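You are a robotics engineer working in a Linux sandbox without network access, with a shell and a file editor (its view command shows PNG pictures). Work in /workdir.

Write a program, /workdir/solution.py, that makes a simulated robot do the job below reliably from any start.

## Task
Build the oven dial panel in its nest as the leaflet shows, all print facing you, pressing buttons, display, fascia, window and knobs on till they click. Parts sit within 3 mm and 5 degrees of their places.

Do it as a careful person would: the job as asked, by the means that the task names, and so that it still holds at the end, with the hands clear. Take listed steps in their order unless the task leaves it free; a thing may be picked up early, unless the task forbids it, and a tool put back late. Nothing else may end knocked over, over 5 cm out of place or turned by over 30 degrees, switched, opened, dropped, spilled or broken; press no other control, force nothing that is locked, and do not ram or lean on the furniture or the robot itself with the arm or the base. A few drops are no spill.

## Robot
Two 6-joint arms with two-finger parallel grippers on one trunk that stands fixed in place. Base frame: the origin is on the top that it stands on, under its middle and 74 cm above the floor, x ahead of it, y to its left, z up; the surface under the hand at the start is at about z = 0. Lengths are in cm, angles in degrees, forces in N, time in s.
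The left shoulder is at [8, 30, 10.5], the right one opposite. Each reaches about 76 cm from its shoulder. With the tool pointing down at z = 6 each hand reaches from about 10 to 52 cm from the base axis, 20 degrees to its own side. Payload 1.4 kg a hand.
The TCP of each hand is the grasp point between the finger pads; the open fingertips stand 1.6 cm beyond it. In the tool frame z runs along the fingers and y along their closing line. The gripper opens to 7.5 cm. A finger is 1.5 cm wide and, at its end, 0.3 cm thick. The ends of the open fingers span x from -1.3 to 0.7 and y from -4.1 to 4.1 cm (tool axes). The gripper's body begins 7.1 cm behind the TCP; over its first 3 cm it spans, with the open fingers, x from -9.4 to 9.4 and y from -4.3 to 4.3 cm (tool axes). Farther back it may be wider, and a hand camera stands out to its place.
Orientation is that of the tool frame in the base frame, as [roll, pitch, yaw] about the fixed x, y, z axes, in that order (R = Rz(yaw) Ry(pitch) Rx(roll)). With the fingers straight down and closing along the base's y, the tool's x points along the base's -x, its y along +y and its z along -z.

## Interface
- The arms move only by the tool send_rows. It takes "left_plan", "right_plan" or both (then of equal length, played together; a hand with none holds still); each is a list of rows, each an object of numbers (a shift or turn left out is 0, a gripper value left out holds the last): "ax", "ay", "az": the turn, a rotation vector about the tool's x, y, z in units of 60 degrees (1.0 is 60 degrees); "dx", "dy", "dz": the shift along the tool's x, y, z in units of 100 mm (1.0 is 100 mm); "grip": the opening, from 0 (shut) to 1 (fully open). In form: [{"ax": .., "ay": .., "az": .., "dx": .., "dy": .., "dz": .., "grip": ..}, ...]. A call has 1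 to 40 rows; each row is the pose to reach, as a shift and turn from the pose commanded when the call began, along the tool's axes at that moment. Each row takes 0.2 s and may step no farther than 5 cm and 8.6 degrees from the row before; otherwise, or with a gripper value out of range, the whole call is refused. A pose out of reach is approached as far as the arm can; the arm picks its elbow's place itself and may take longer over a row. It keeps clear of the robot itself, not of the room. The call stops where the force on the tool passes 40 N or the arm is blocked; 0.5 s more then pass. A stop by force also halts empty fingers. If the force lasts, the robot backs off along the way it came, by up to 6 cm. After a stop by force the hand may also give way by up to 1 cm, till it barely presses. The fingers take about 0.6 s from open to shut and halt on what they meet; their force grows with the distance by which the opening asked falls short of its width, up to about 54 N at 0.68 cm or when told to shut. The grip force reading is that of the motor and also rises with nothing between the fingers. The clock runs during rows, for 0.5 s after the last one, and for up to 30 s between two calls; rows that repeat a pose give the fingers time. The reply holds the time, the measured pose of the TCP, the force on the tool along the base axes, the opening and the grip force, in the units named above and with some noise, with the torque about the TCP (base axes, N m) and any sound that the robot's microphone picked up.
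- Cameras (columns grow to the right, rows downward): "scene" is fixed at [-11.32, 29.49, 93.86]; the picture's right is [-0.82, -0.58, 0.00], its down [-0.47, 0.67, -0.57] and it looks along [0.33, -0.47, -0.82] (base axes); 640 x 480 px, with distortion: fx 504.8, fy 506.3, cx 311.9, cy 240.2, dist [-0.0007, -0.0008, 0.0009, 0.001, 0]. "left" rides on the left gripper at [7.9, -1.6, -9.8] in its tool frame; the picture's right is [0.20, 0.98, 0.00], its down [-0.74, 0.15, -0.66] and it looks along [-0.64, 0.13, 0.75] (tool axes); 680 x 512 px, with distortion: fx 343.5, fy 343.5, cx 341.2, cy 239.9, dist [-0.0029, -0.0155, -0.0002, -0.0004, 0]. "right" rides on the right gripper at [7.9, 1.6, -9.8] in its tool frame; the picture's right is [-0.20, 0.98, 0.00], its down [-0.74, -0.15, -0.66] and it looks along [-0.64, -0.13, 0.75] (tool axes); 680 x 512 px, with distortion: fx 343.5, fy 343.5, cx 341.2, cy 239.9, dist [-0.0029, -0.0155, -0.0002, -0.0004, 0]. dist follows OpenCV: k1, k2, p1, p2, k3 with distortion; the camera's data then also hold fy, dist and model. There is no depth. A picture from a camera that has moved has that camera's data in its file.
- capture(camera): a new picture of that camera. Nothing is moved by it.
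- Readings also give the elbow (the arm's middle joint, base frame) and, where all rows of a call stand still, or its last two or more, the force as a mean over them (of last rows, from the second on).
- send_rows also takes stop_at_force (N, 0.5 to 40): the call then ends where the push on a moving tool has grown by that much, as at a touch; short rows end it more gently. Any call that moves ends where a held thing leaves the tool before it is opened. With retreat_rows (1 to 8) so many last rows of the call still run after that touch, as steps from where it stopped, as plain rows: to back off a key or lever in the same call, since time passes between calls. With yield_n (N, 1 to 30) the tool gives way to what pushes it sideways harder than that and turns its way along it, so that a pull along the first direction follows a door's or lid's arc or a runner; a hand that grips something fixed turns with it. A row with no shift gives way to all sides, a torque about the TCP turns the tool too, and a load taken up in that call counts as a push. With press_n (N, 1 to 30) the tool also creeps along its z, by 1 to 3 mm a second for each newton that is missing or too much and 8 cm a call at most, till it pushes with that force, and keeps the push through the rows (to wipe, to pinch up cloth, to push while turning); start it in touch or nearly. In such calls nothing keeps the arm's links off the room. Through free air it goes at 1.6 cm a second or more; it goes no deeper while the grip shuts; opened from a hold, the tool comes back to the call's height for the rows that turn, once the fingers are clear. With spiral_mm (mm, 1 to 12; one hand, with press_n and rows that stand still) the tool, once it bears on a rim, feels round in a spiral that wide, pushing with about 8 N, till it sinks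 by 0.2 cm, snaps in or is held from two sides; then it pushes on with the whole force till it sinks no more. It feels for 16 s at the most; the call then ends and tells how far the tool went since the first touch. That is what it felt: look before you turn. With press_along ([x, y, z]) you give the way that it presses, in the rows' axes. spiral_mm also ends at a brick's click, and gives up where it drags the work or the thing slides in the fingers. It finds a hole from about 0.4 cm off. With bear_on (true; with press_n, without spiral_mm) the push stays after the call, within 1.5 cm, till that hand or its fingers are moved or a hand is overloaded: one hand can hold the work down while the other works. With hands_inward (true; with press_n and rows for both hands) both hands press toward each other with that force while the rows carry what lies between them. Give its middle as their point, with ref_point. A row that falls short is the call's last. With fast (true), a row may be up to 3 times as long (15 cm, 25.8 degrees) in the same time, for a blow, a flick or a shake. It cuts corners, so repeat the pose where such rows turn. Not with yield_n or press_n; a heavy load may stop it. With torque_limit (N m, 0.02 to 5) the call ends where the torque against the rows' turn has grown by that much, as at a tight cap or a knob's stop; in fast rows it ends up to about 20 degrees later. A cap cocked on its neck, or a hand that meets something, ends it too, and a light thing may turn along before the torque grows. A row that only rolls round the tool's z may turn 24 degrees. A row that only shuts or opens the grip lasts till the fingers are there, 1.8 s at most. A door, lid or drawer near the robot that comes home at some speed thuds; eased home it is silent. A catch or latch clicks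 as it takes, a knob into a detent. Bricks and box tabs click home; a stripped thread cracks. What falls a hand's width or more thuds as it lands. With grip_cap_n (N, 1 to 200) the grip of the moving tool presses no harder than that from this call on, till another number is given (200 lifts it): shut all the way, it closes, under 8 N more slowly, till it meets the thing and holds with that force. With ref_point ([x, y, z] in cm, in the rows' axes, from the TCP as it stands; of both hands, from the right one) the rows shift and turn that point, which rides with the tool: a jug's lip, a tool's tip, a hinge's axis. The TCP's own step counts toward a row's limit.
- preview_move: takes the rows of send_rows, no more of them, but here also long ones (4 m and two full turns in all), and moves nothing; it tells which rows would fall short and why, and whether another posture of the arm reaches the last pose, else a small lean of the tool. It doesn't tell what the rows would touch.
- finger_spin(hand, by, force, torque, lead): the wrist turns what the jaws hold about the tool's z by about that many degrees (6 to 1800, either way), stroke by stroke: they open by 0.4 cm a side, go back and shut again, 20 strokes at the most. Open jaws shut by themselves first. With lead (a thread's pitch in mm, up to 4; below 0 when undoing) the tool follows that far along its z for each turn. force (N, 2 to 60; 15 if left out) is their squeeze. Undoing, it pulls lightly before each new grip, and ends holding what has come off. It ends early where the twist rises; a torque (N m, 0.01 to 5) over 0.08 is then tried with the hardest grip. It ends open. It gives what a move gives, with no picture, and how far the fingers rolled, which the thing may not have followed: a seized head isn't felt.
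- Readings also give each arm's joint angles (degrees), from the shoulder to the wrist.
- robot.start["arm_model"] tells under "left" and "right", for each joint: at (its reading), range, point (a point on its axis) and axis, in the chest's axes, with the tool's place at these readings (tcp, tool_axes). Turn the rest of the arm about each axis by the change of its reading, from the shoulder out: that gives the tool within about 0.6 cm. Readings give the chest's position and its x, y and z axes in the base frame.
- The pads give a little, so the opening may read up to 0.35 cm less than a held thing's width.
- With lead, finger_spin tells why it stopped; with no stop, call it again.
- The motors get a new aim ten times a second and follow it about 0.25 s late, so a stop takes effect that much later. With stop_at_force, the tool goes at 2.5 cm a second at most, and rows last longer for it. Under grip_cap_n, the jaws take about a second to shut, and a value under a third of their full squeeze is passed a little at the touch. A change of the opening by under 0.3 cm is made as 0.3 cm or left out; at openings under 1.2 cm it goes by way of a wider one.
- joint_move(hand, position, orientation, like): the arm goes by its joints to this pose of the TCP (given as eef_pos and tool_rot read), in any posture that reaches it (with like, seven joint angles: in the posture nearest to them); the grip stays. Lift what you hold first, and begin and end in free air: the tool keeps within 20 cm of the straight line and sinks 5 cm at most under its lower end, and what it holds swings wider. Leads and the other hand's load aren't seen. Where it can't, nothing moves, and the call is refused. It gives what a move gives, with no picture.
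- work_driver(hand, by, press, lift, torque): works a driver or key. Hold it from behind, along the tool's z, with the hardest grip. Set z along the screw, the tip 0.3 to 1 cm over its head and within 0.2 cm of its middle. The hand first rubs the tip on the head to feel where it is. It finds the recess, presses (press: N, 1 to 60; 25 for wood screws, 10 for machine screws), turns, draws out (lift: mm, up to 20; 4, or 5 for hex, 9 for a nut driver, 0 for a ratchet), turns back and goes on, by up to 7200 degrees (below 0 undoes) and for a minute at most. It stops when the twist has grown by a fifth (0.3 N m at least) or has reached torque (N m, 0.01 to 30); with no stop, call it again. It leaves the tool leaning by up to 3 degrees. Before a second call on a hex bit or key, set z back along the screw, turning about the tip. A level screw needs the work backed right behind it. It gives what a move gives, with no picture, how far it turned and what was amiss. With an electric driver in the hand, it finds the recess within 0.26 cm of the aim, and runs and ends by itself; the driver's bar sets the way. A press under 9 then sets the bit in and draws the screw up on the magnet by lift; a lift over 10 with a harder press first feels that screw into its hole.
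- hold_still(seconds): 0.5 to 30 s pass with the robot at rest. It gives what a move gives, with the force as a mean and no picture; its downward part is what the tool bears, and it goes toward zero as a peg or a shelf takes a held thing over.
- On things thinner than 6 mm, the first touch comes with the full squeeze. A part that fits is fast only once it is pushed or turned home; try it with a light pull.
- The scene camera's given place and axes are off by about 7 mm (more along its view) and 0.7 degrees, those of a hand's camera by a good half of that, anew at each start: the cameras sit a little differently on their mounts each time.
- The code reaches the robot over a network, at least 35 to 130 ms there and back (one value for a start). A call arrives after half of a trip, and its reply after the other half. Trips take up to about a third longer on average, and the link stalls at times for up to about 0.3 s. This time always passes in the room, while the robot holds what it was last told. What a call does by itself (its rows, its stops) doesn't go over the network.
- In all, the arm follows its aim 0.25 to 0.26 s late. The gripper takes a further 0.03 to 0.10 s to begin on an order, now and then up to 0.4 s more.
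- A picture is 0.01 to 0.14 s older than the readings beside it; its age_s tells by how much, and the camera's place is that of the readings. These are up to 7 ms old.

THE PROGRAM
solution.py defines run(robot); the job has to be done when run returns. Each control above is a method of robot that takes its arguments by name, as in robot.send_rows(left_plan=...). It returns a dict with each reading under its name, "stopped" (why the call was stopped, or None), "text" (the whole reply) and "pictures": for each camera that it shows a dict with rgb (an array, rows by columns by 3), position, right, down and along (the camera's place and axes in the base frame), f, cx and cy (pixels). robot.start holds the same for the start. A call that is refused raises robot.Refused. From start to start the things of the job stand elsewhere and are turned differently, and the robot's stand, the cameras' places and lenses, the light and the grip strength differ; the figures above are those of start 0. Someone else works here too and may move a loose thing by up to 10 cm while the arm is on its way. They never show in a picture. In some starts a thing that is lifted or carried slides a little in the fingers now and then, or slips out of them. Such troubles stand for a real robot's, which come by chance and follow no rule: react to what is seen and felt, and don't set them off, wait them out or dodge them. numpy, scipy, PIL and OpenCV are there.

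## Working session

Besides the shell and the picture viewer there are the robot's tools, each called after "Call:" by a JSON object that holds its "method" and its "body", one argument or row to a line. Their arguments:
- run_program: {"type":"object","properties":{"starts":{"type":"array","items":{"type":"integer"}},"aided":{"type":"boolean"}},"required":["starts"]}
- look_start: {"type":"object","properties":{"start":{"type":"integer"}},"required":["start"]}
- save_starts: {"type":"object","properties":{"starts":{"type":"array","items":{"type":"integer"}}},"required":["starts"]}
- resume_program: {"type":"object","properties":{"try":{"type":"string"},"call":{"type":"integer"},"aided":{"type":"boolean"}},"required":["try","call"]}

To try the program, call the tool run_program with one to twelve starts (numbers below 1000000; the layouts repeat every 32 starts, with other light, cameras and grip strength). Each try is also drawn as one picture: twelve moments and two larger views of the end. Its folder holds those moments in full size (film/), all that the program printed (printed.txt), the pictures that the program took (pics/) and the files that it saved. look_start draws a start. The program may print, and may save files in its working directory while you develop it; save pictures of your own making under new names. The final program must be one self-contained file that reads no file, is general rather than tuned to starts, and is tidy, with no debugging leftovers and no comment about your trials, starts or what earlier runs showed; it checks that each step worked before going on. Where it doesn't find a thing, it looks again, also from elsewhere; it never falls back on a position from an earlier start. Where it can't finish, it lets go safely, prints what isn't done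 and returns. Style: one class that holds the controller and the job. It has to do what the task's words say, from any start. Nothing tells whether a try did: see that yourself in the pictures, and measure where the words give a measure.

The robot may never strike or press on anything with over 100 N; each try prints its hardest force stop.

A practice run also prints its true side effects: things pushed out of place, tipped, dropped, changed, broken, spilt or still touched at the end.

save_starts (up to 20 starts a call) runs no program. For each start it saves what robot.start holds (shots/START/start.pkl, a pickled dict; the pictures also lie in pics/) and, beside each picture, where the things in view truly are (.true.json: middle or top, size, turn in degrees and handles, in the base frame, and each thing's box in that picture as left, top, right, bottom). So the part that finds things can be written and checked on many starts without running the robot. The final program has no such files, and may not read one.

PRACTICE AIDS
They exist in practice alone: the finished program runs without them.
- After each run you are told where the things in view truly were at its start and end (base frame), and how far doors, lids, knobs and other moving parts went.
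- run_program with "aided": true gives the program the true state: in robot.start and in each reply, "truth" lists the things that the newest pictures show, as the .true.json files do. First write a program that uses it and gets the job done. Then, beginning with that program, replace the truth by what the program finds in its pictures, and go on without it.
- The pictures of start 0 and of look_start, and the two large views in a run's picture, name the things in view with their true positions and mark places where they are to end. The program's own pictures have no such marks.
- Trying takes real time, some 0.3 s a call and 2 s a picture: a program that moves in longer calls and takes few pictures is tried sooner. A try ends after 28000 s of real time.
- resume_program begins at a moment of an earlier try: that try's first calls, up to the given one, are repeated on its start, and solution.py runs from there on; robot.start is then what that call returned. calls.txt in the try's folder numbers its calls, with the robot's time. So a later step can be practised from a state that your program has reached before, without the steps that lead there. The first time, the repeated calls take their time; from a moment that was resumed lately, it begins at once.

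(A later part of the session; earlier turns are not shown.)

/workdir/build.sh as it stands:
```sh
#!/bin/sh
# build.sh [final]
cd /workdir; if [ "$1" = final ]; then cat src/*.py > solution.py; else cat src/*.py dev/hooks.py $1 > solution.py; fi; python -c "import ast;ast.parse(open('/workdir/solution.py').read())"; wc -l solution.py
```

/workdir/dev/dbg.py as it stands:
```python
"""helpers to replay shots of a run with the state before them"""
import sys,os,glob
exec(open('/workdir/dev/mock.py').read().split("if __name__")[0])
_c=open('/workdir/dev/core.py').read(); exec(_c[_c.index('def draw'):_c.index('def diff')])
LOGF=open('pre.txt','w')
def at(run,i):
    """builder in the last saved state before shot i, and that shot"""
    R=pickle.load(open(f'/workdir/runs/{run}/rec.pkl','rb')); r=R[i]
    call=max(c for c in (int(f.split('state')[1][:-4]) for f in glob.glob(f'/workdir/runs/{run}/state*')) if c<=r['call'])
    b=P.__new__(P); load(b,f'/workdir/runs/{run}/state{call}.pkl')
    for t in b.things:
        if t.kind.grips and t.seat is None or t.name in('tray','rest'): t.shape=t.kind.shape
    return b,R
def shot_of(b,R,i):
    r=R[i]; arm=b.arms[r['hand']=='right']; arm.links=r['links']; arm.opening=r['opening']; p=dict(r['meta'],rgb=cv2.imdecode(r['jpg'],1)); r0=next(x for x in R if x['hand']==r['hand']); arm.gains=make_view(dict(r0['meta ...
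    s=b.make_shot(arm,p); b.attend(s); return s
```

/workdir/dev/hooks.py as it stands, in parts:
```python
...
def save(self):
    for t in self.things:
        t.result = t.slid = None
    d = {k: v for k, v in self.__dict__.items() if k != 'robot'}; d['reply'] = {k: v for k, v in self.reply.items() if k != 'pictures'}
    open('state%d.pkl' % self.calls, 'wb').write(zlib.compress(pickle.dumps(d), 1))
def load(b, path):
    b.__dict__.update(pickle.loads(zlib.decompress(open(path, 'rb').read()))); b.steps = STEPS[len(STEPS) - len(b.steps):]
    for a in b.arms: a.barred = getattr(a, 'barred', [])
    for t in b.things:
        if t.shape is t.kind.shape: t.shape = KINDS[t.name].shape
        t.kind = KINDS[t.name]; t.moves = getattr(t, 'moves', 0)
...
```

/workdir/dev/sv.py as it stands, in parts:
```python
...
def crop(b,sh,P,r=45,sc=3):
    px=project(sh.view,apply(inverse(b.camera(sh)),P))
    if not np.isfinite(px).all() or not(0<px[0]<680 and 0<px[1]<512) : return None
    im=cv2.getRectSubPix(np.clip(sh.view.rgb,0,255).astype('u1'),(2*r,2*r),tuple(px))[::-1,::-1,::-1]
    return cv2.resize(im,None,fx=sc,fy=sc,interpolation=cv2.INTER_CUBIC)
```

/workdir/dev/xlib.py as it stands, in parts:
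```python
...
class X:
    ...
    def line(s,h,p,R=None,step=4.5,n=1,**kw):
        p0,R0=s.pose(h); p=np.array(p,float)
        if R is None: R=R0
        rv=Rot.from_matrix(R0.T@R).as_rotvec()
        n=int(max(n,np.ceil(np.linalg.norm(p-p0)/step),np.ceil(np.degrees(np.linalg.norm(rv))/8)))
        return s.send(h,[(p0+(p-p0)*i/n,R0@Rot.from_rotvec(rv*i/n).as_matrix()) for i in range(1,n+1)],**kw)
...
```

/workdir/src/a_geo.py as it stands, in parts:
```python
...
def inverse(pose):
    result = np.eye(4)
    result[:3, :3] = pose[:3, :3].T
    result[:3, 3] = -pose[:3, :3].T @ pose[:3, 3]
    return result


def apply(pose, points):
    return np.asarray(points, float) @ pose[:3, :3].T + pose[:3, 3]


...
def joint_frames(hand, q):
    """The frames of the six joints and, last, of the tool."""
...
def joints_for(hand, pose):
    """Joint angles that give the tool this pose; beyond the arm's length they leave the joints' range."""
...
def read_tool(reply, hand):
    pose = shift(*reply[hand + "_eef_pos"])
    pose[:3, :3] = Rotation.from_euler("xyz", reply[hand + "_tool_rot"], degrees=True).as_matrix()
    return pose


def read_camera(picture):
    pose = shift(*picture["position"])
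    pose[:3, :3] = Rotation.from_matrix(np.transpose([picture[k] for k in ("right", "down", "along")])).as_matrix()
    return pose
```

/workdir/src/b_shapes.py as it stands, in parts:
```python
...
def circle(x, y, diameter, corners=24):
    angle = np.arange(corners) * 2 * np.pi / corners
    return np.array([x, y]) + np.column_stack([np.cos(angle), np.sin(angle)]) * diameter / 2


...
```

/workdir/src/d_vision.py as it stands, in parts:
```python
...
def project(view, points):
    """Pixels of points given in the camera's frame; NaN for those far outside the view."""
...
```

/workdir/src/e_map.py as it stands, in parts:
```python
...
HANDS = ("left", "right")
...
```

Call:
{"method": "run_program", "body": {
  "starts": [72,74,75,77,78,79,80,81,82,83,84,85]
}}

```text
start 72: the program ran to its end; ended at 1257 s after 668 calls; force stops 0; side effects: none; picture: runs/020_start72/film.png
truly, at the start (base frame, cm): grey back plate middle [15.6, 56.1, 1.4], turned 132.0 degrees; dial board middle [26.6, 32.8, 2.9], turned 15.0 degrees; brass spacer middle [30.9, 3.6, 1.3], turned -92.0 degrees; brass spacer middle [30.7, -0.2, 1.3], turned -92.0 degrees; brass spacer middle [30.6, -4.0, 1.3], turned -92.0 degrees; brass spacer middle [30.4, -7.8, 1.3], turned -92.0 degrees; red button middle [25.2, -8.2, 1.3], turned -92.0 degrees; orange button middle [25.7, 3.8, 1.3], turned -92.0 degrees; yellow button middle [24.9, -16.2, 1.3], turned -92.0 degrees; white button middle [25.4, -4.2, 1.3], turned -92.0 degrees; blue button middle [25.1, -12.2, 1.3], turned -92.0 degrees; green button middle [25.5, -0.2, 1.3], turned -92.0 degrees; silver-topped knob middle [30.3, -11.9, 1.3], turned -92.0 degrees; silver-topped knob middle [30.1, -16.6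, 1.3], turned -92.0 degrees; black fascia middle [40.4, -10.0, 1.7], turned -93.0 degrees; display window middle [43.3, 50.0, 1.4], turned -90.0 degrees
truly, at the end (base frame, cm): grey back plate middle [28.5, 24.5, 2.2], turned -90.0 degrees; dial board middle [28.5, 24.5, 4.6], turned -90.0 degrees; red button middle [28.5, 32.2, 4.4], turned -32.0 degrees; orange button middle [28.5, 30.4, 4.4], turned -123.0 degrees; yellow button middle [28.5, 28.6, 4.4], turned -107.0 degrees; white button middle [28.5, 20.4, 4.4], turned 36.0 degrees; blue button middle [28.5, 18.6, 4.4], turned 164.0 degrees; green button middle [28.5, 16.8, 4.4], turned -123.0 degrees; silver-topped knob middle [28.5, 35.1, 5.9], turned -138.0 degrees; silver-topped knob middle [28.5, 13.9, 5.9], turned 59.0 degrees; digit display middle [28.5, 24.5, 3.8], turned -90.0 degrees; black fascia middle [28.5, 24.5, 3.3], turned -90.0 degrees; display window middle [28.5, 24.5, 5.2], turned 90.0 degrees; board rest middle [39.5, 54.5, 0.7], turned -90.0 degrees; leaflet middle [60.2, 24.4, 13.3], turned -96.0 degrees
H:the white isn't where it was

start 74: the program ran to its end; ended at 1075 s after 618 calls; force stops 0; side effects: none; picture: runs/020_start74/film.png
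truly, at the start (base frame, cm): grey back plate middle [21.1, 11.5, 1.4], turned -103.0 degrees; dial board middle [34.6, 12.3, 3.1], turned -92.0 degrees; brass spacer middle [22.0, -41.2, 1.3], turned -70.0 degrees; brass spacer middle [23.3, -44.7, 1.3], turned -70.0 degrees; brass spacer middle [24.6, -48.3, 1.3], turned -70.0 degrees; brass spacer middle [25.9, -51.9, 1.3], turned -70.0 degrees; red button middle [21.3, -54.2, 1.3], turned -70.0 degrees; orange button middle [17.1, -43.0, 1.3], turned -70.0 degrees; yellow button middle [24.1, -61.7, 1.3], turned -70.0 degrees; white button middle [19.9, -50.5, 1.3], turned -70.0 degrees; blue button middle [22.7, -58.0, 1.3], turned -70.0 degrees; green button middle [18.5, -46.7, 1.3], turned -70.0 degrees; silver-topped knob middle [27.4, -55.7, 1.3], turned -70.0 degrees; silver-topped knob middle [29.0, -60.1, 1.3], turned -70.0 degrees; digit display middle [43.2, -15.7, 0.6], turned -130.0 degrees; black fascia middle [42.6, -49.9, 1.7], turned -102.0 degrees
truly, at the end (base frame, cm): grey back plate middle [28.5, -15.5, 2.2], turned -90.0 degrees; dial board middle [28.4, -15.5, 4.6], turned -90.0 degrees; red button middle [28.4, -7.8, 4.4], turned 79.0 degrees; orange button middle [28.4, -9.6, 4.4], turned 81.0 degrees; yellow button middle [28.4, -11.4, 4.4], turned 81.0 degrees; white button middle [28.4, -19.6, 4.4], turned -11.0 degrees; blue button middle [28.4, -21.4, 4.4], turned -100.0 degrees; green button middle [28.4, -23.2, 4.4], turned -99.0 degrees; silver-topped knob middle [28.4, -26.1, 5.9], turned -41.0 degrees; silver-topped knob middle [28.4, -4.9, 5.9], turned 95.0 degrees; digit display middle [28.4, -15.5, 3.8], turned -90.0 degrees; black fascia middle [28.5, -15.5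, 3.3], turned -90.0 degrees; display window middle [28.5, -15.5, 5.2], turned -90.0 degrees; panel parts tray middle [23.0, -51.5, 0.6], turned -70.0 degrees; board rest middle [37.6, 12.2, 0.7], turned -92.0 degrees
H:the knob isn't where it was

start 75: the program ran to its end; ended at 1221 s after 694 calls; force stops 0; side effects: none; picture: runs/020_start75/film.png
truly, at the start (base frame, cm): grey back plate middle [14.5, 57.1, 1.4], turned 79.0 degrees; dial board middle [27.4, 36.4, 3.1], turned -177.0 degrees; brass spacer middle [26.9, 1.4, 1.3], turned -119.0 degrees; brass spacer middle [25.0, -1.9, 1.3], turned -119.0 degrees; brass spacer middle [23.2, -5.2, 1.3], turned -119.0 degrees; brass spacer middle [21.3, -8.5, 1.3], turned -119.0 degrees; red button middle [16.5, -6.5, 1.3], turned -119.0 degrees; orange button middle [22.3, 3.9, 1.3], turned -119.0 degrees; yellow button middle [12.6, -13.5, 1.3], turned -119.0 degrees; white button middle [18.4, -3.0, 1.3], turned -119.0 degrees; blue button middle [14.5, -10.0, 1.3], turned -119.0 degrees; green button middle [20.4, 0.5, 1.3], turned -119.0 degrees; silver-topped knob middle [19.3, -12.1, 1.3], turned -119.0 degrees; silver-topped knob middle [17.0, -16.2, 1.3], turned -119.0 degrees; digit display middle [39.5, 60.7, 0.8], turned 90.0 degrees; black fascia middle [47.7, -9.6, 1.7], turned 3.0 degrees
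truly, at the end (base frame, cm): grey back plate middle [28.5, 24.5, 2.2], turned -90.0 degrees; dial board middle [28.4, 24.4, 4.6], turned -90.0 degrees; red button middle [28.4, 32.1, 4.4], turned -46.0 degrees; orange button middle [28.4, 30.3, 4.4], turned -150.0 degrees; yellow button middle [28.4, 28.5, 4.4], turned 149.0 degrees; white button middle [28.4, 20.3, 4.4], turned -43.0 degrees; blue button middle [28.4, 18.5, 4.4], turned -179.0 degrees; green button middle [28.4, 16.7, 4.4], turned -137.0 degrees; silver-topped knob middle [28.4, 35.0, 5.9], turned -44.0 degrees; silver-topped knob middle [28.4, 13.8, 5.9], turned -135.0 degrees; digit display middle [28.4, 24.4, 3.8], turned -90.0 degrees; black fascia middle [28.5, 24.5, 3.3], turned -90.0 degrees; display window middle [28.5, 24.5, 5.2], turned 91.0 degrees; board rest middle [32.7, 52.5, 0.7], turned -94.0 degrees; leaflet middle [58.6, 23.7, 13.3], turned -87.0 degrees
tight -0.0; H:the green isn't where it was

start 77: the program ran to its end; ended at 970 s after 542 calls; force stops 0; side effects: kd leaflet is still touched; picture: runs/020_start77/film.png
truly, at the start (base frame, cm): grey back plate middle [17.2, 46.5, 1.4], turned -98.0 degrees; dial board middle [37.3, 58.6, 3.1], turned -78.0 degrees; brass spacer middle [30.2, -0.2, 1.3], turned -90.0 degrees; brass spacer middle [30.1, -4.0, 1.3], turned -90.0 degrees; brass spacer middle [30.1, -7.8, 1.3], turned -90.0 degrees; brass spacer middle [30.1, -11.6, 1.3], turned -90.0 degrees; red button middle [24.9, -12.2, 1.3], turned -90.0 degrees; orange button middle [25.0, -0.2, 1.3], turned -90.0 degrees; yellow button middle [24.8, -20.2, 1.3], turned -90.0 degrees; white button middle [24.9, -8.2, 1.3], turned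 -90.0 degrees; blue button middle [24.9, -16.2, 1.3], turned -90.0 degrees; green button middle [24.9, -4.2, 1.3], turned -90.0 degrees; silver-topped knob middle [30.1, -15.7, 1.3], turned -90.0 degrees; digit display middle [41.9, 21.0, 0.6], turned 123.0 degrees; black fascia middle [52.4, -15.9, 1.7], turned -52.0 degrees; display window middle [44.9, 55.6, 1.4], turned -78.0 degrees
truly, at the end (base frame, cm): grey back plate middle [28.5, 24.5, 2.2], turned -90.0 degrees; dial board middle [28.5, 24.4, 4.6], turned -90.0 degrees; brass spacer middle [29.9, 14.5, 2.0], turned 41.0 degrees; red button middle [28.5, 32.1, 4.4], turned 45.0 degrees; orange button middle [28.5, 30.3, 4.4], turned -118.0 degrees; yellow button middle [28.5, 28.5, 4.4], turned 135.0 degrees; white button middle [28.6, 20.3, 4.4], turned -43.0 degrees; blue button middle [28.6, 18.5, 4.4], turned 1.0 degrees; green button middle [28.6, 16.7, 4.4], turned -121.0 degrees; silver-topped knob middle [30.1, -15.7, 1.3], turned -90.0 degrees; silver-topped knob middle [30.0, -20.4, 1.3], turned -90.0 degrees; digit display middle [40.3, 19.7, 0.6], turned 128.0 degrees; black fascia middle [52.4, -15.9, 1.7], turned -52.0 degrees; leaflet middle [58.2, 22.7, 13.3], turned -85.0 degrees; panel parts tray middle [27.5, -10.2, 0.6], turned -90.0 degrees; board rest middle [40.2, 59.2, 0.7], turned -78.0 degrees
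FAILED RuntimeError('hitches') 5 left
H:the display slipped out of the fingers; H:the fingers met something over the display; H:the fingers missed the display; H:the fingers missed the display

start 78: the program ran to its end; ended at 1101 s after 597 calls; force stops 1, the hardest at 40 N; side effects: none; picture: runs/020_start78/film.png
truly, at the start (base frame, cm): grey back plate middle [16.1, 7.2, 1.4], turned 90.0 degrees; dial board middle [31.3, 14.8, 1.9], turned 72.0 degrees; brass spacer middle [27.3, -46.4, 1.3], turned -88.0 degrees; brass spacer middle [27.4, -50.2, 1.3], turned -88.0 degrees; brass spacer middle [27.5, -54.0, 1.3], turned -88.0 degrees; brass spacer middle [27.6, -57.8, 1.3], turned -88.0 degrees; red button middle [22.4, -58.6, 1.3], turned -88.0 degrees; orange button middle [22.1, -46.6, 1.3], turned -88.0 degrees; yellow button middle [22.6, -66.6, 1.3], turned -88.0 degrees; white button middle [22.3, -54.6, 1.3], turned -88.0 degrees; blue button middle [22.5, -62.6, 1.3], turned -88.0 degrees; green button middle [22.2, -50.6, 1.3], turned -88.0 degrees; silver-topped knob middle [27.7, -61.9, 1.3], turned -88.0 degrees; silver-topped knob middle [27.8, -66.6, 1.3], turned -88.0 degrees; black fascia middle [16.6, -78.3, 1.7], turned -2.0 degrees; display window middle [44.2, 3.8, 1.4], turned -94.0 degrees
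truly, at the end (base frame, cm): grey back plate middle [28.5, -25.5, 2.2], turned -90.0 degrees; white button middle [28.5, -29.6, 4.4], turned -28.0 degrees; blue button middle [28.5, -31.4, 4.4], turned -120.0 degrees; green button middle [28.5, -33.2, 4.4], turned -132.0 degrees; silver-topped knob middle [28.5, -36.1, 5.9], turned -28.0 degrees; silver-topped knob middle [28.5, -14.9, 5.9], turned -29.0 degrees; black fascia middle [28.5, -25.5, 3.3], turned -90.0 degrees; display window middle [28.5, -25.5, 5.2], turned -90.0 degrees; panel parts tray middle [25.0, -56.5, 0.6], turned -88.0 degrees; pink parts rack middle [30.0, 67.5, 0.8], turned -90.0 degrees; leaflet middle [49.1, -27.2, 13.3], turned -93.0 degrees
H:the orange isn't where it was

start 79: the program ran to its end; ended at 1122 s after 596 calls; force stops 0; side effects: none; picture: runs/020_start79/film.png
truly, at the start (base frame, cm): grey back plate middle [17.8, 49.5, 1.4], turned 73.0 degrees; dial board middle [33.5, 47.7, 3.1], turned -92.0 degrees; brass spacer middle [27.0, -16.8, 1.3], turned -93.0 degrees; brass spacer middle [26.8, -20.6, 1.3], turned -93.0 degrees; red button middle [21.6, -20.9, 1.3], turned -93.0 degrees; orange button middle [22.2, -9.0, 1.3], turned -93.0 degrees; yellow button middle [21.2, -28.9, 1.3], turned -93.0 degrees; white button middle [21.8, -16.9, 1.3], turned -93.0 degrees; blue button middle [21.4, -24.9, 1.3], turned -93.0 degrees; green button middle [22.0, -12.9, 1.3], turned -93.0 degrees; silver-topped knob middle [26.6, -24.7, 1.3], turned -93.0 degrees; silver-topped knob middle [26.4, -29.4, 1.3], turned -93.0 degrees; digit display middle [50.8, 48.1, 0.6], turned 118.0 degrees; black fascia middle [53.0, -25.7, 1.7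], turned 82.0 degrees; display window middle [40.1, 43.0, 1.4], turned -92.0 degrees; leaflet middle [59.5, 21.5, 13.3], turned -82.0 degrees
truly, at the end (base frame, cm): grey back plate middle [28.5, 14.5, 2.2], turned -90.0 degrees; dial board middle [28.5, 14.4, 4.6], turned -90.0 degrees; red button middle [28.5, 22.1, 4.4], turned -137.0 degrees; orange button middle [28.5, 20.3, 4.4], turned -108.0 degrees; yellow button middle [28.5, 18.5, 4.4], turned -50.0 degrees; white button middle [28.5, 10.3, 4.4], turned 148.0 degrees; blue button middle [28.5, 8.5, 4.4], turned 75.0 degrees; green button middle [28.5, 6.7, 4.4], turned 177.0 degrees; silver-topped knob middle [28.4, 25.0, 5.9], turned 28.0 degrees; silver-topped knob middle [28.6, 3.8, 5.9], turned -47.0 degrees; digit display middle [28.5, 14.4, 3.8], turned -89.0 degrees; black fascia middle [28.5, 14.5, 3.3], turned -90.0 degrees; display window middle [28.5, 14.5, 5.2], turned 91.0 degrees; board rest middle [36.5, 47.6, 0.7], turned -92.0 degrees; panel parts tray middle [24.3, -19.1, 0.6], turned -93.0 degrees; leaflet middle [59.5, 21.5, 13.3], turned -82.0 degrees

start 80: the program ran to its end; ended at 953 s after 540 calls; force stops 0; side effects: none; picture: runs/020_start80/film.png
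truly, at the start (base frame, cm): grey back plate middle [26.5, 56.0, 1.4], turned -90.0 degrees; dial board middle [17.6, 53.8, 1.7], turned -101.0 degrees; brass spacer middle [17.9, 4.9, 1.3], turned -62.0 degrees; brass spacer middle [19.7, 1.6, 1.3], turned -62.0 degrees; brass spacer middle [21.5, -1.7, 1.3], turned -62.0 degrees; brass spacer middle [23.3, -5.1, 1.3], turned -62.0 degrees; red button middle [19.0, -8.1, 1.3], turned -62.0 degrees; orange button middle [13.3, 2.5, 1.3], turned -62.0 degrees; yellow button middle [22.8, -15.1, 1.3], turned -62.0 degrees; white button middle [17.1, -4.6, 1.3], turned -62.0 degrees; blue button middle [20.9, -11.6, 1.3], turned -62.0 degrees; green button middle [15.2, -1.0, 1.3], turned -62.0 degrees; silver-topped knob middle [25.2, -8.7, 1.3], turned -62.0 degrees; silver-topped knob middle [27.5, -12.8, 1.3], turned -62.0 degrees; digit display middle [37.6, 46.5, 1.3], turned 96.0 degrees; black fascia middle [45.7, -10.7, 1.7], turned 136.0 degrees
truly, at the end (base frame, cm): grey back plate middle [28.5, 24.5, 2.2], turned -90.0 degrees; dial board middle [28.5, 24.5, 4.6], turned -90.0 degrees; red button middle [28.5, 32.2, 4.4], turned 14.0 degrees; orange button middle [28.5, 30.4, 4.4], turned -78.0 degrees; yellow button middle [28.5, 28.6, 4.4], turned 179.0 degrees; white button middle [28.5, 20.4, 4.4], turned 15.0 degrees; blue button middle [28.5, 18.6, 4.4], turned -136.0 degrees; green button middle [28.5, 16.8, 4.4], turned -75.0 degrees; silver-topped knob middle [28.5, 35.1, 5.9], turned -16.0 degrees; silver-topped knob middle [28.5, 13.9, 5.9], turned 103.0 degrees; digit display middle [28.5, 24.5, 3.8], turned -90.0 degrees; black fascia middle [28.5, 24.5, 3.3], turned -90.0 degrees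; display window middle [28.5, 24.5, 5.2], turned 90.0 degrees; board rest middle [39.5, 54.5, 0.7], turned -90.0 degrees; leaflet middle [58.1, 25.0, 13.3], turned -86.0 degrees; panel parts tray middle [20.3, -5.1, 0.6], turned -62.0 degrees
replan display

start 81: the program ran to its end; ended at 972 s after 563 calls; force stops 0; side effects: none; picture: runs/020_start81/film.png
truly, at the start (base frame, cm): grey back plate middle [19.2, 8.5, 1.4], turned 107.0 degrees; dial board middle [32.6, 7.8, 3.1], turned -91.0 degrees; brass spacer middle [14.9, -44.6, 1.3], turned -60.0 degrees; brass spacer middle [16.8, -47.9, 1.3], turned -60.0 degrees; brass spacer middle [18.8, -51.2, 1.3], turned -60.0 degrees; brass spacer middle [20.7, -54.4, 1.3], turned -60.0 degrees; red button middle [16.5, -57.6, 1.3], turned -60.0 degrees; orange button middle [10.4, -47.2, 1.3], turned -60.0 degrees; yellow button middle [20.5, -64.5, 1.3], turned -60.0 degrees; white button middle [14.5, -54.1, 1.3], turned -60.0 degrees; blue button middle [18.5, -61.0, 1.3], turned -60.0 degrees; green button middle [12.4, -50.6, 1.3], turned -60.0 degrees; silver-topped knob middle [22.7, -58.0, 1.3], turned -60.0 degrees; silver-topped knob middle [25.1, -62.1, 1.3], turned -60.0 degrees; digit display middle [54.6, 12.6, 0.6], turned 112.0 degrees; black fascia middle [43.7, -56.4, 1.7], turned -121.0 degrees
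truly, at the end (base frame, cm): grey back plate middle [28.5, -20.5, 2.2], turned -90.0 degrees; dial board middle [28.5, -20.5, 4.6], turned -90.0 degrees; brass spacer middle [29.9, -10.5, 2.0], turned -1.0 degrees; brass spacer middle [27.0, -10.5, 2.0], turned 1.0 degrees; red button middle [28.5, -12.8, 4.4], turned 13.0 degrees; orange button middle [28.5, -14.6, 4.4], turned 106.0 degrees; yellow button middle [28.5, -16.4, 4.4], turned 106.0 degrees; white button middle [28.5, -24.6, 4.4], turned 15.0 degrees; blue button middle [28.5, -26.4, 4.4], turned -77.0 degrees; green button middle [28.4, -28.2, 4.4], turned -74.0 degrees; silver-topped knob middle [28.5, -9.9, 5.9], turned -1.0 degrees; silver-topped knob middle [28.4, -31.1, 5.9], turned 1.0 degrees; digit display middle [28.5, -20.5, 3.8], turned -90.0 degrees; black fascia middle [28.5, -20.5, 3.3], turned -90.0 degrees; display window middle [28.5, -20.5, 5.2], turned -90.0 degrees; panel parts tray middle [17.7, -54.5, 0.6], turned -60.0 degrees

start 82: the program ran to its end; ended at 1463 s after 851 calls; force stops 0; side effects: none; picture: runs/020_start82/film.png
truly, at the start (base frame, cm): grey back plate middle [18.4, 52.9, 1.4], turned -102.0 degrees; dial board middle [46.2, 57.3, 2.6], turned 161.0 degrees; brass spacer middle [31.7, -8.4, 1.3], turned -92.0 degrees; brass spacer middle [31.6, -12.2, 1.3], turned -92.0 degrees; brass spacer middle [31.4, -16.0, 1.3], turned -92.0 degrees; brass spacer middle [31.3, -19.8, 1.3], turned -92.0 degrees; red button middle [26.1, -20.2, 1.3], turned -92.0 degrees; orange button middle [26.5, -8.2, 1.3], turned -92.0 degrees; yellow button middle [25.8, -28.2, 1.3], turned -92.0 degrees; white button middle [26.2, -16.2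, 1.3], turned -92.0 degrees; blue button middle [25.9, -24.2, 1.3], turned -92.0 degrees; green button middle [26.4, -12.2, 1.3], turned -92.0 degrees; silver-topped knob middle [31.1, -23.9, 1.3], turned -92.0 degrees; silver-topped knob middle [31.0, -28.6, 1.3], turned -92.0 degrees; digit display middle [38.1, 32.3, 0.6], turned 113.0 degrees; black fascia middle [46.4, -22.7, 1.7], turned -80.0 degrees
truly, at the end (base frame, cm): grey back plate middle [28.5, 14.5, 2.2], turned -90.0 degrees; dial board middle [28.4, 14.4, 4.6], turned -90.0 degrees; red button middle [28.4, 22.1, 4.4], turned -1.0 degrees; orange button middle [28.4, 20.3, 4.4], turned -167.0 degrees; yellow button middle [28.4, 18.5, 4.4], turned -61.0 degrees; white button middle [28.4, 10.3, 4.4], turned 59.0 degrees; blue button middle [28.4, 8.5, 4.4], turned -107.0 degrees; silver-topped knob middle [28.4, 25.0, 5.9], turned 29.0 degrees; digit display middle [28.4, 14.4, 3.8], turned -90.0 degrees; black fascia middle [28.5, 14.5, 3.3], turned -90.0 degrees; display window middle [28.5, 14.5, 5.2], turned 90.0 degrees; board rest middle [40.6, 48.8, 0.7], turned -91.0 degrees; panel parts tray middle [28.7, -18.3, 0.6], turned -92.0 degrees
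slid board; slid fascia; H:the fascia doesn't go in

start 83: the program ran to its end; ended at 1093 s after 602 calls; force stops 0; side effects: none; picture: runs/020_start83/film.png
truly, at the start (base frame, cm): grey back plate middle [21.8, 17.9, 1.4], turned 90.0 degrees; dial board middle [35.7, 16.3, 3.1], turned -91.0 degrees; brass spacer middle [20.5, -38.1, 1.3], turned -92.0 degrees; brass spacer middle [20.4, -41.9, 1.3], turned -92.0 degrees; brass spacer middle [20.3, -45.7, 1.3], turned -92.0 degrees; brass spacer middle [20.1, -49.5, 1.3], turned -92.0 degrees; red button middle [14.9, -49.9, 1.3], turned -92.0 degrees; orange button middle [15.3, -37.9, 1.3], turned -92.0 degrees; yellow button middle [14.7, -57.9, 1.3], turned -92.0 degrees; white button middle [15.0, -45.9, 1.3], turned -92.0 degrees; blue button middle [14.8, -53.9, 1.3], turned -92.0 degrees; green button middle [15.2, -41.9, 1.3], turned -92.0 degrees; silver-topped knob middle [20.0, -53.6, 1.3], turned -92.0 degrees; silver-topped knob middle [19.9, -58.3, 1.3], turned -92.0 degrees; digit display middle [47.5, 27.0, 0.6], turned 148.0 degrees; black fascia middle [36.1, -39.1, 1.7], turned -117.0 degrees
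truly, at the end (base frame, cm): grey back plate middle [28.5, -15.5, 2.2], turned -90.0 degrees; red button middle [28.5, -7.9, 4.4], turned -32.0 degrees; orange button middle [28.5, -9.7, 4.4], turned -61.0 degrees; white button middle [28.4, -19.7, 4.4], turned -33.0 degrees; silver-topped knob middle [28.4, -26.2, 5.9], turned -32.0 degrees; silver-topped knob middle [28.5, -5.0, 5.9], turned 57.0 degrees; black fascia middle [28.5, -15.5, 3.3], turned -90.0 degrees; display window middle [28.5, -15.5, 5.2], turned -91.0 degrees; panel parts tray middle [17.6, -48.0, 0.6], turned -92.0 degrees; board rest middle [38.7, 16.3, 0.7], turned -91.0 degrees; pink parts rack middle [30.0, 77.5, 0.8], turned -90.0 degrees; leaflet middle [58.3, -20.8, 13.3], turned -83.0 degrees
slid knob

start 84: the program ran to its end; ended at 1204 s after 620 calls; force stops 0; side effects: none; picture: runs/020_start84/film.png
truly, at the start (base frame, cm): grey back plate middle [17.8, 48.5, 1.4], turned 73.0 degrees; dial board middle [35.1, 48.8, 3.1], turned -84.0 degrees; brass spacer middle [33.9, -10.3, 1.3], turned -94.0 degrees; brass spacer middle [33.7, -14.1, 1.3], turned -94.0 degrees; brass spacer middle [33.4, -17.9, 1.3], turned -94.0 degrees; brass spacer middle [33.1, -21.7, 1.3], turned -94.0 degrees; red button middle [27.9, -21.9, 1.3], turned -94.0 degrees; orange button middle [28.7, -9.9, 1.3], turned -94.0 degrees; yellow button middle [27.3, -29.9, 1.3], turned -94.0 degrees; white button middle [28.2, -17.9, 1.3], turned -94.0 degrees; blue button middle [27.6, -25.9, 1.3], turned -94.0 degrees; green button middle [28.5, -13.9, 1.3], turned -94.0 degrees; silver-topped knob middle [32.8, -25.8, 1.3], turned -94.0 degrees; silver-topped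 knob middle [32.5, -30.5, 1.3], turned -94.0 degrees; digit display middle [54.4, 41.8, 0.6], turned -81.0 degrees; black fascia middle [52.1, -23.3, 1.7], turned 70.0 degrees
truly, at the end (base frame, cm): grey back plate middle [28.5, 14.5, 2.2], turned -90.0 degrees; dial board middle [28.5, 14.5, 4.6], turned -90.0 degrees; red button middle [28.5, 22.2, 4.4], turned 10.0 degrees; orange button middle [28.5, 20.4, 4.4], turned 161.0 degrees; yellow button middle [28.5, 18.6, 4.4], turned -64.0 degrees; white button middle [28.4, 10.4, 4.4], turned -35.0 degrees; blue button middle [28.4, 8.6, 4.4], turned -112.0 degrees; green button middle [28.4, 6.8, 4.4], turned 130.0 degrees; silver-topped knob middle [28.5, 25.1, 5.9], turned 11.0 degrees; silver-topped knob middle [28.4, 3.9, 5.9], turned -140.0 degrees; digit display middle [28.5, 14.4, 3.8], turned -89.0 degrees; black fascia middle [28.5, 14.5, 3.3], turned -90.0 degrees; display window middle [28.5, 14.5, 5.2], turned 90.0 degrees; board rest middle [38.1, 49.1, 0.7], turned -84.0 degrees; panel parts tray middle [30.6, -20.1, 0.6], turned -94.0 degrees
replan display

start 85: the program ran to its end; ended at 1559 s after 748 calls; force stops 0; side effects: none; picture: runs/020_start85/film.png
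truly, at the start (base frame, cm): grey back plate middle [14.7, -4.4, 1.4], turned -94.0 degrees; dial board middle [37.2, 4.1, 3.1], turned -96.0 degrees; brass spacer middle [20.3, -48.6, 1.3], turned -85.0 degrees; brass spacer middle [20.6, -52.4, 1.3], turned -85.0 degrees; brass spacer middle [20.9, -56.2, 1.3], turned -85.0 degrees; brass spacer middle [21.2, -60.0, 1.3], turned -85.0 degrees; red button middle [16.1, -61.0, 1.3], turned -85.0 degrees; orange button middle [15.1, -49.0, 1.3], turned -85.0 degrees; yellow button middle [16.8, -69.0, 1.3], turned -85.0 degrees; white button middle [15.7, -57.0, 1.3], turned -85.0 degrees; blue button middle [16.4, -65.0, 1.3], turned -85.0 degrees; green button middle [15.4, -53.0, 1.3], turned -85.0 degrees; silver-topped knob middle [21.6, -64.0, 1.3], turned -85.0 degrees; silver-topped knob middle [22.0, -68.7, 1.3], turned -85.0 degrees; digit display middle [51.0, 17.7, 0.6], turned -54.0 degrees; black fascia middle [35.7, -61.9, 1.7], turned 115.0 degrees
truly, at the end (base frame, cm): grey back plate middle [28.5, -25.5, 2.2], turned -90.0 degrees; dial board middle [28.6, -25.5, 4.6], turned -90.0 degrees; brass spacer middle [27.1, -35.5, 2.0], turned -24.0 degrees; brass spacer middle [27.1, -15.5, 2.0], turned -24.0 degrees; brass spacer middle [29.9, -35.6, 2.0], turned -25.0 degrees; red button middle [28.6, -17.8, 4.4], turned -9.0 degrees; orange button middle [28.6, -19.6, 4.4], turned 64.0 degrees; yellow button middle [28.6, -21.4, 4.4], turned -100.0 degrees; white button middle [28.6, -29.6, 4.4], turned -9.0 degrees; blue button middle [28.6, -31.4, 4.4], turned -99.0 degrees; green button middle [28.6, -33.2, 4.4], turned -101.0 degrees; silver-topped knob middle [21.6, -64.0, 1.3],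 turned -85.0 degrees; silver-topped knob middle [22.0, -68.7, 1.3], turned -85.0 degrees; digit display middle [28.6, -25.6, 3.8], turned -89.0 degrees; black fascia middle [37.3, -38.9, 1.7], turned -109.0 degrees; display window middle [44.8, 4.1, 1.4], turned -88.0 degrees
FAILED RuntimeError('hitches') 4 left
slid plate; slid plate; H:the fascia slipped out of the fingers; H:the fascia isn't where it was; H:the fascia wasn't found; H:the fascia wasn't found
```

```bash
cd /workdir; python dev/digest.py 020
```

```text
72: S ~boa pla:-0=-0.15 spa:-2 spa:-1 spa:-0 spa:-3 boa:-0 red:-0*+ ora:-0* yel:-0*+ !the white isn't where it was! S whi:-1* blu:-1*+ gre:-0*+ dis:7*+ ~fas fas:-0+*+ win:1+*+ kno:1*+ kno:11*+ calls 668 real 1952 cpu 124
74: S pla:7,0 ~boa spa:-1 spa:-1 spa:-1 spa:-2 boa:-1 red:0* ora:0*+ yel:-1*+ whi:-1*+ blu:-0*+ gre:-0*+ dis:6*+ fas:4+,1+*+ win:1+*+ kno:-0*+ !the knob isn't where it was! S kno:1*+ calls 618 real 1809 cpu 119
75: S ~boa pla:-1 spa:21 spa:-2 spa:-1 spa:-0 boa:-0 red:-0*+ ora:0* yel:-1*+ whi:1* blu:-0*+ !the green isn't where it was! S gre:0* ~dis dis:7*+ ~fas fas:3+++,5+,5+,4+,0+*+ win:2+*+ kno:1*+ kno:-1*+ calls 694 real 2019 cpu 142
77: S pla:1=-0.15 spa:-1 spa:-0 spa:0 spa:2 boa:-1 red:0*+ ora:0* yel:0* whi:1* blu:1* gre:1*+ !y slipped out of the fingers! S !t something over the display! S !e fingers missed the display! S !e fingers missed the display! calls 542 real 1571 cpu 124
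78: S pla:1 spa:-0 spa:-0 spa:-1 spa:-1 ~boa boa:-0 red:0*+ !he orange isn't where it was! S ora:0* yel:1* whi:0*+ blu:0*+ gre:1* dis:6*+ fas:3++*+ ~win win:1+*+ kno:1* kno:0*+ calls 597 real 1768 cpu 112
79: S pla:2=-0.16 spa:-1 spa:-1=-0.16 spa:-1 spa:-1 boa:-1 red:-1*+ ora:0*+ ~yel yel:-0* whi:0* blu:3* gre:-1*+ ~dis dis:6*+ ~fas fas:-0+*+ win:0+*+ ~kno kno:0*+ kno:1* calls 596 real 1756 cpu 91
80: S pla:-0 spa:-2=-0.15 spa:-1 spa:-3 spa:-1 boa:-0 red:-0*+ ora:-2* yel:1*+ whi:-0*+ blu:-0*+ gre:-0* dis:7*+ ~fas fas:0+*+ win:1+*+ kno:1* kno:1*+ calls 540 real 1603 cpu 85
81: S pla:-0=-0.16 spa:-0 spa:-1=-0.16 spa:-1 spa:-2 boa:-0 red:-0*+ ora:0*+ yel:-1* whi:0* blu:-1*+ gre:-0* ~dis dis:6*+ fas:4+,1+*+ win:1+*+ kno:0*+ kno:-0*+ calls 563 real 1611 cpu 89
82: S pla:1 spa:-1 spa:-1 spa:-0 spa:21 boa:3=-0.22 ~red red:0*+ ora:0*+ ~yel yel:0* whi:1*+ blu:-1*+ gre:1* dis:7+++,7+++,7*+ ~fas fas:3+,4+,3+,4+,4+,4+,5+,5+,4+,4+,5+,5+ !the fascia doesn't go in! S ~fas fas:1+*+ win:1+*+ ~kno kno:-0* kno:0* calls 851 real 2586 cpu 138
83: S ~pla pla:1=-0.17 spa:-1 spa:-0 spa:-1 spa:-2 ~boa boa:-1 red:0* ora:0*+ yel:-1*+ whi:-0*+ blu:-0*+ gre:-0*+ ~dis dis:6*+ fas:4+,4*+ ~win win:1+*+ kno:-0* kno:-1* calls 602 real 1795 cpu 107
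84: S pla:-0 spa:-1 spa:-0 spa:-2 spa:-2 boa:-1 ~red red:-1* ora:0* ~yel yel:-1*+ whi:3*+ blu:12+++,-1*+ gre:-0*+ ~dis dis:6*+ ~fas fas:-1+*+ win:-0+*+ ~kno kno:0*+ kno:-1* calls 620 real 1872 cpu 100
85: S pla:-1 spa:-1 spa:-1 spa:-0 spa:-1 boa:-0 red:-0* ora:-0* yel:-1* whi:-0* blu:-1*+ gre:-0*+ ~dis dis:7*+ fas !a slipped out of the fingers! S !he fascia isn't where it was! S !the fascia wasn't found! S !the fascia wasn't found! calls 748 real 2388 cpu 271
```

```bash
cd /workdir && awk '/^STEP display/{p=1} p' runs/020_start77/log.txt | grep -v "nest s\|board s" | cut -c1-210 | head -70
```

```text
STEP display [0.   0.   3.71] call 402 clock 664.7 real 1209 cpu 64
  take display [42.36 21.23  1.26] left tilt 15 w 2.2 cost 1.2 q [ -7.  34.  85.  64. -23. -45.] call 402
      #84 accept display s0.80 n141 [42.27 21.18  1.25] yaw 123.3 lean 20.0
      #85 display s0.77 n137 True moved [-0.02  0.01 -0.08  0.29 -0.02  0.12]
    settle 0 calls [0.02 0.16 0.16] [ 0.16 -0.34  0.34]
      TEXT ['the left forearm leant on something, up to 9 N'] call 407
      TEXT ['the left forearm leant on something, up to 6 N'] call 408
      TEXT ['the left forearm leant on something, up to 6 N'] call 409
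      TEXT ['the left forearm leant on something, up to 5 N'] call 410
      TEXT ['the left forearm leant on something, up to 6 N'] call 411
      TEXT ['the left forearm leant on something, up to 7 N'] call 412
      TEXT ['the left forearm leant on something, up to 6 N'] call 413
      TEXT ['the left forearm leant on something, up to 5 N'] call 414
      TEXT ['the left forearm leant on something, up to 6 N'] call 415
    settle 8 calls [-0.01  0.    0.46] [-0.89  0.22  0.23]
      TEXT ['stopped in row 4 (left hand): the held thing left the tool; the commanded pose is now the measured one'] call 417
HITCH the display slipped out of the fingers call 417 shot 86 in build>advance>take>rise>glide>steer>send
SURVEY call 417 shot 86
    resync [ 0.02  0.61  0.4  -0.22  0.04  0.01]
  leaflet 55.2,23.2,-87 c166 s0; tray 27.6,-10.3,89 c68 s85; rest 40.6,59.3,-79 c77 s89; fascia 52.5,-16.1,-53 c73 s80; window 45.2,55.6,101 c73 s91; display 40.6,19.9,128 c87 s79; knob 30.0,-15.7,0 c66 s73; kn
STEP display [0.   0.   3.71] call 444 clock 743.8 real 1325 cpu 84
  take display [40.61 19.88  1.26] left tilt 0 w 2.2 cost 1.6 q [-13.  40.  76.  74. -14. -37.] call 444
      #96 accept display s0.80 n141 [40.79 19.78  1.26] yaw 128.3 lean 19.9
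      TEXT ['the left forearm leant on something, up to 4 N'] call 447
      #97 display s0.78 n139 True moved [ 0.03 -0.    0.02  0.04  0.11 -0.03]
      TEXT ['the left forearm leant on something, up to 5 N'] call 449
      TEXT ['the left forearm leant on something, up to 6 N'] call 450
      TEXT ['the left forearm leant on something, up to 6 N'] call 451
      TEXT ['the left forearm leant on something, up to 6 N'] call 452
      TEXT ['the left forearm leant on something, up to 7 N'] call 453
      TEXT ['the left forearm leant on something, up to 6 N'] call 454
      TEXT ['the left forearm leant on something, up to 7 N'] call 455
      TEXT ['the left forearm leant on something, up to 7 N'] call 456
    settle 8 calls [ 0.08 -0.    0.82] [-0.15 -0.32 -0.48]
      TEXT ['the left forearm leant on something, up to 11 N'] call 457
HITCH the fingers met something over the display call 457 shot 98 in build>advance>take
SURVEY call 457 shot 98
      TEXT ['the left forearm leant on something, up to 9 N'] call 458
  leaflet 55.2,23.2,-87 c166 s0; tray 27.7,-10.3,89 c68 s87; rest 40.6,59.2,-79 c76 s89; fascia 52.5,-16.1,-53 c72 s81; window 45.2,55.6,101 c70 s91; display 40.6,19.8,128 c86 s76; knob 30.0,-15.8,0 c66 s73; kn
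STEP display [0.   0.   3.71] call 483 clock 834.0 real 1433 cpu 102
  take display [40.65 19.84  1.26] left tilt 0 w 2.2 cost 1.7 q [-13.  40.  76.  74. -14. -36.] call 483
      #108 accept display s0.80 n143 [40.79 19.78  1.26] yaw 128.2 lean 19.9
      #109 display s0.78 n138 True moved [ 0.03 -0.01  0.03  0.35  0.1   0.03]
      TEXT ['the left forearm leant on something, up to 6 N'] call 490
      TEXT ['the left forearm leant on something, up to 4 N'] call 491
      TEXT ['the left forearm leant on something, up to 8 N'] call 492
    settle 5 calls [-0.1   0.03 -0.02] [0.44 0.17 0.41]
      TEXT ['the left forearm leant on something, up to 7 N'] call 493
      TEXT ['the left forearm leant on something, up to 4 N'] call 494
      TEXT ['the left forearm leant on something, up to 5 N'] call 495
      TEXT ['the left forearm leant on something, up to 5 N'] call 496
      TEXT ['the left forearm leant on something, up to 5 N'] call 497
      TEXT ['the left forearm leant on something, up to 4 N'] call 498
      TEXT ['the left forearm leant on something, up to 4 N'] call 499
      TEXT ['the left forearm leant on something, up to 6 N'] call 500
      TEXT ['the left forearm leant on something, up to 6 N'] call 501
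    settle 8 calls [ 0.08 -0.08  0.63] [-0.25  0.14 -0.1 ]
      TEXT ['the left forearm leant on something, up to 5 N'] call 502
HITCH the fingers missed the display call 502 shot 110 in build>advance>take
SURVEY call 502 shot 110
      TEXT ['the left forearm leant on something, up to 4 N'] call 503
  leaflet 55.2,23.2,-87 c166 s0; tray 27.6,-10.3,89 c68 s83; rest 40.6,59.2,-79 c76 s88; fascia 52.5,-16.2,-53 c73 s82; window 45.2,55.5,101 c72 s91; display 40.6,19.8,128 c86 s75; knob 30.0,-15.8,0 c66 s73; kn
STEP display [0.   0.   3.71] call 528 clock 931.5 real 1542 cpu 122
  take display [40.65 19.84  1.26] left tilt 0 w 2.2 cost 1.6 q [-13.  40.  76.  74. -14. -36.] call 528
      #120 accept display s0.80 n142 [40.8  19.77  1.26] yaw 128.2 lean 19.9
      #121 display s0.77 n137 True moved [ 0.06  0.02 -0.05  0.7   0.02  0.13]
    settle 0 calls [ 0.07 -0.01 -0.02] [ 0.38  0.16 -0.07]
      TEXT ['the left forearm leant on something, up to 5 N'] call 533
      TEXT ['the left forearm leant on something, up to 5 N'] call 534
      TEXT ['the left forearm leant on something, up to 5 N'] call 539
```

```bash
cd /workdir && ls runs/020_start77/film; grep -c "leant" runs/0*/log.txt | grep -v ":0"; grep -h "TEXT" runs/019*/log.txt runs/020*/log.txt | sed 's/call [0-9]*//; s/[0-9]\+/N/g' | sort | uniq -c | sort -rn | cut -c1-250
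```

```text
00_0s.png
01_30s.png
02_95s.png
03_142s.png
04_178s.png
05_233s.png
06_299s.png
07_377s.png
08_473s.png
09_652s.png
10_809s.png
11_970s.png
runs/020_start77/log.txt:40
    165       TEXT ['heard: snap'] 
     40       TEXT ['the left forearm leant on something, up to N N'] 
      2       TEXT ['heard: snap', 'stopped in row N (right hand): the force on the tool passed its limit at N N (the readings are from after the stop); the commanded pose is now the measured one'] 
      1       TEXT ['stopped in row N (right hand): the held thing left the tool; the commanded pose is now the measured one'] 
      1       TEXT ['stopped in row N (left hand): the held thing left the tool; the commanded pose is now the measured one'] 
```

```bash
cd /workdir && python - <<'E'
from PIL import Image
import glob
f=sorted(glob.glob('runs/020_start77/film/*.png'))
ims=[Image.open(x) for x in (f[-1],f[-3])]
print(ims[0].size)
o=Image.new('RGB',(1400,700))
for i,im in enumerate(ims): o.paste(im.crop((60,0,410,350)).resize((700,700),Image.LANCZOS),(700*i,0))
o.save('view/a.png')
E
```

```text
(640, 400)
```

View /workdir/view/a.png

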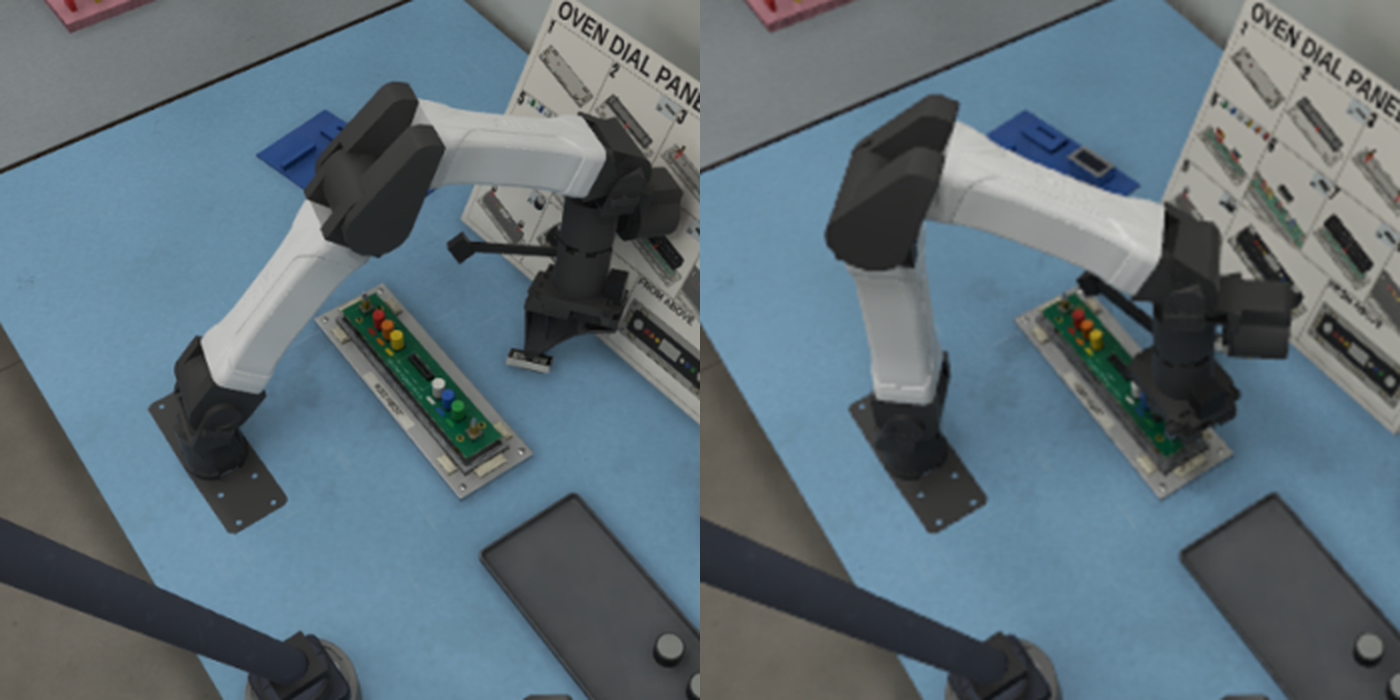

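```bash
cd /workdir/dev && export OMP_NUM_THREADS=1 OPENBLAS_NUM_THREADS=1 && cat > t_wr.py <<'E'
exec(open('dbg.py').read())
from PIL import Image
def scene(s):
    st=pickle.load(open(f'/workdir/shots/{s}/start.pkl','rb')); return st
box3=np.array(list(product((3.5,10.0),(-3,3),(-10.4,-4.4))))
tiles=[]
for s in eval(sys.argv[1]):
    st=scene(s); p=st['pictures']['scene']; cam=read_camera(p)
    v=Record(fx=p['f'],fy=p.get('fy',p['f']),cx=p['cx'],cy=p['cy'],dist=np.asarray(p.get('dist',np.zeros(5)),float))
    best=None
    for hand in HANDS:
        q=joints_for(hand,read_tool(st,hand)); F=joint_frames(hand,q)
        c=project(v,apply(inverse(cam)@F[3],[[3,0,-7.4]]))[0]
        if not(70<c[0]<570 and 50<c[1]<420): continue
        k=4; x0,y0=int(c[0]-58),int(c[1]-58)
        im=np.array(Image.fromarray(p['rgb']).crop((x0,y0,x0+116,y0+116)).resize((464,464),Image.LANCZOS)); im=(255*(im/255.)**.6).astype(np.uint8)
        def P(fr,pts): return ((project(v,apply(inverse(cam)@fr,pts))-[x0,y0]+.5)*k).astype(int)
        px=P(F[3],box3)
        for i in range(8):
            for j in range(i):
                if bin(i^j).count('1')==1: cv2.line(im,tuple(px[i]),tuple(px[j]),(255,0,0),1)
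        px=P(F[3],[[0,0,0],[0,0,-7.4],[0,0,-17]]); cv2.polylines(im,[px],False,(0,255,0),1)
        for a in px: cv2.circle(im,tuple(a),3,(0,255,0),-1)
        tiles.append(im)
tiles=tiles[:6]
while len(tiles)%3: tiles.append(tiles[0]*0)
Image.fromarray(np.vstack([np.hstack(tiles[i:i+3]) for i in range(0,len(tiles),3)])).save('/workdir/view/a.png')
E
python t_wr.py "[13,2,5,8,15,20,21,3]"
```

```text
(no output)
```

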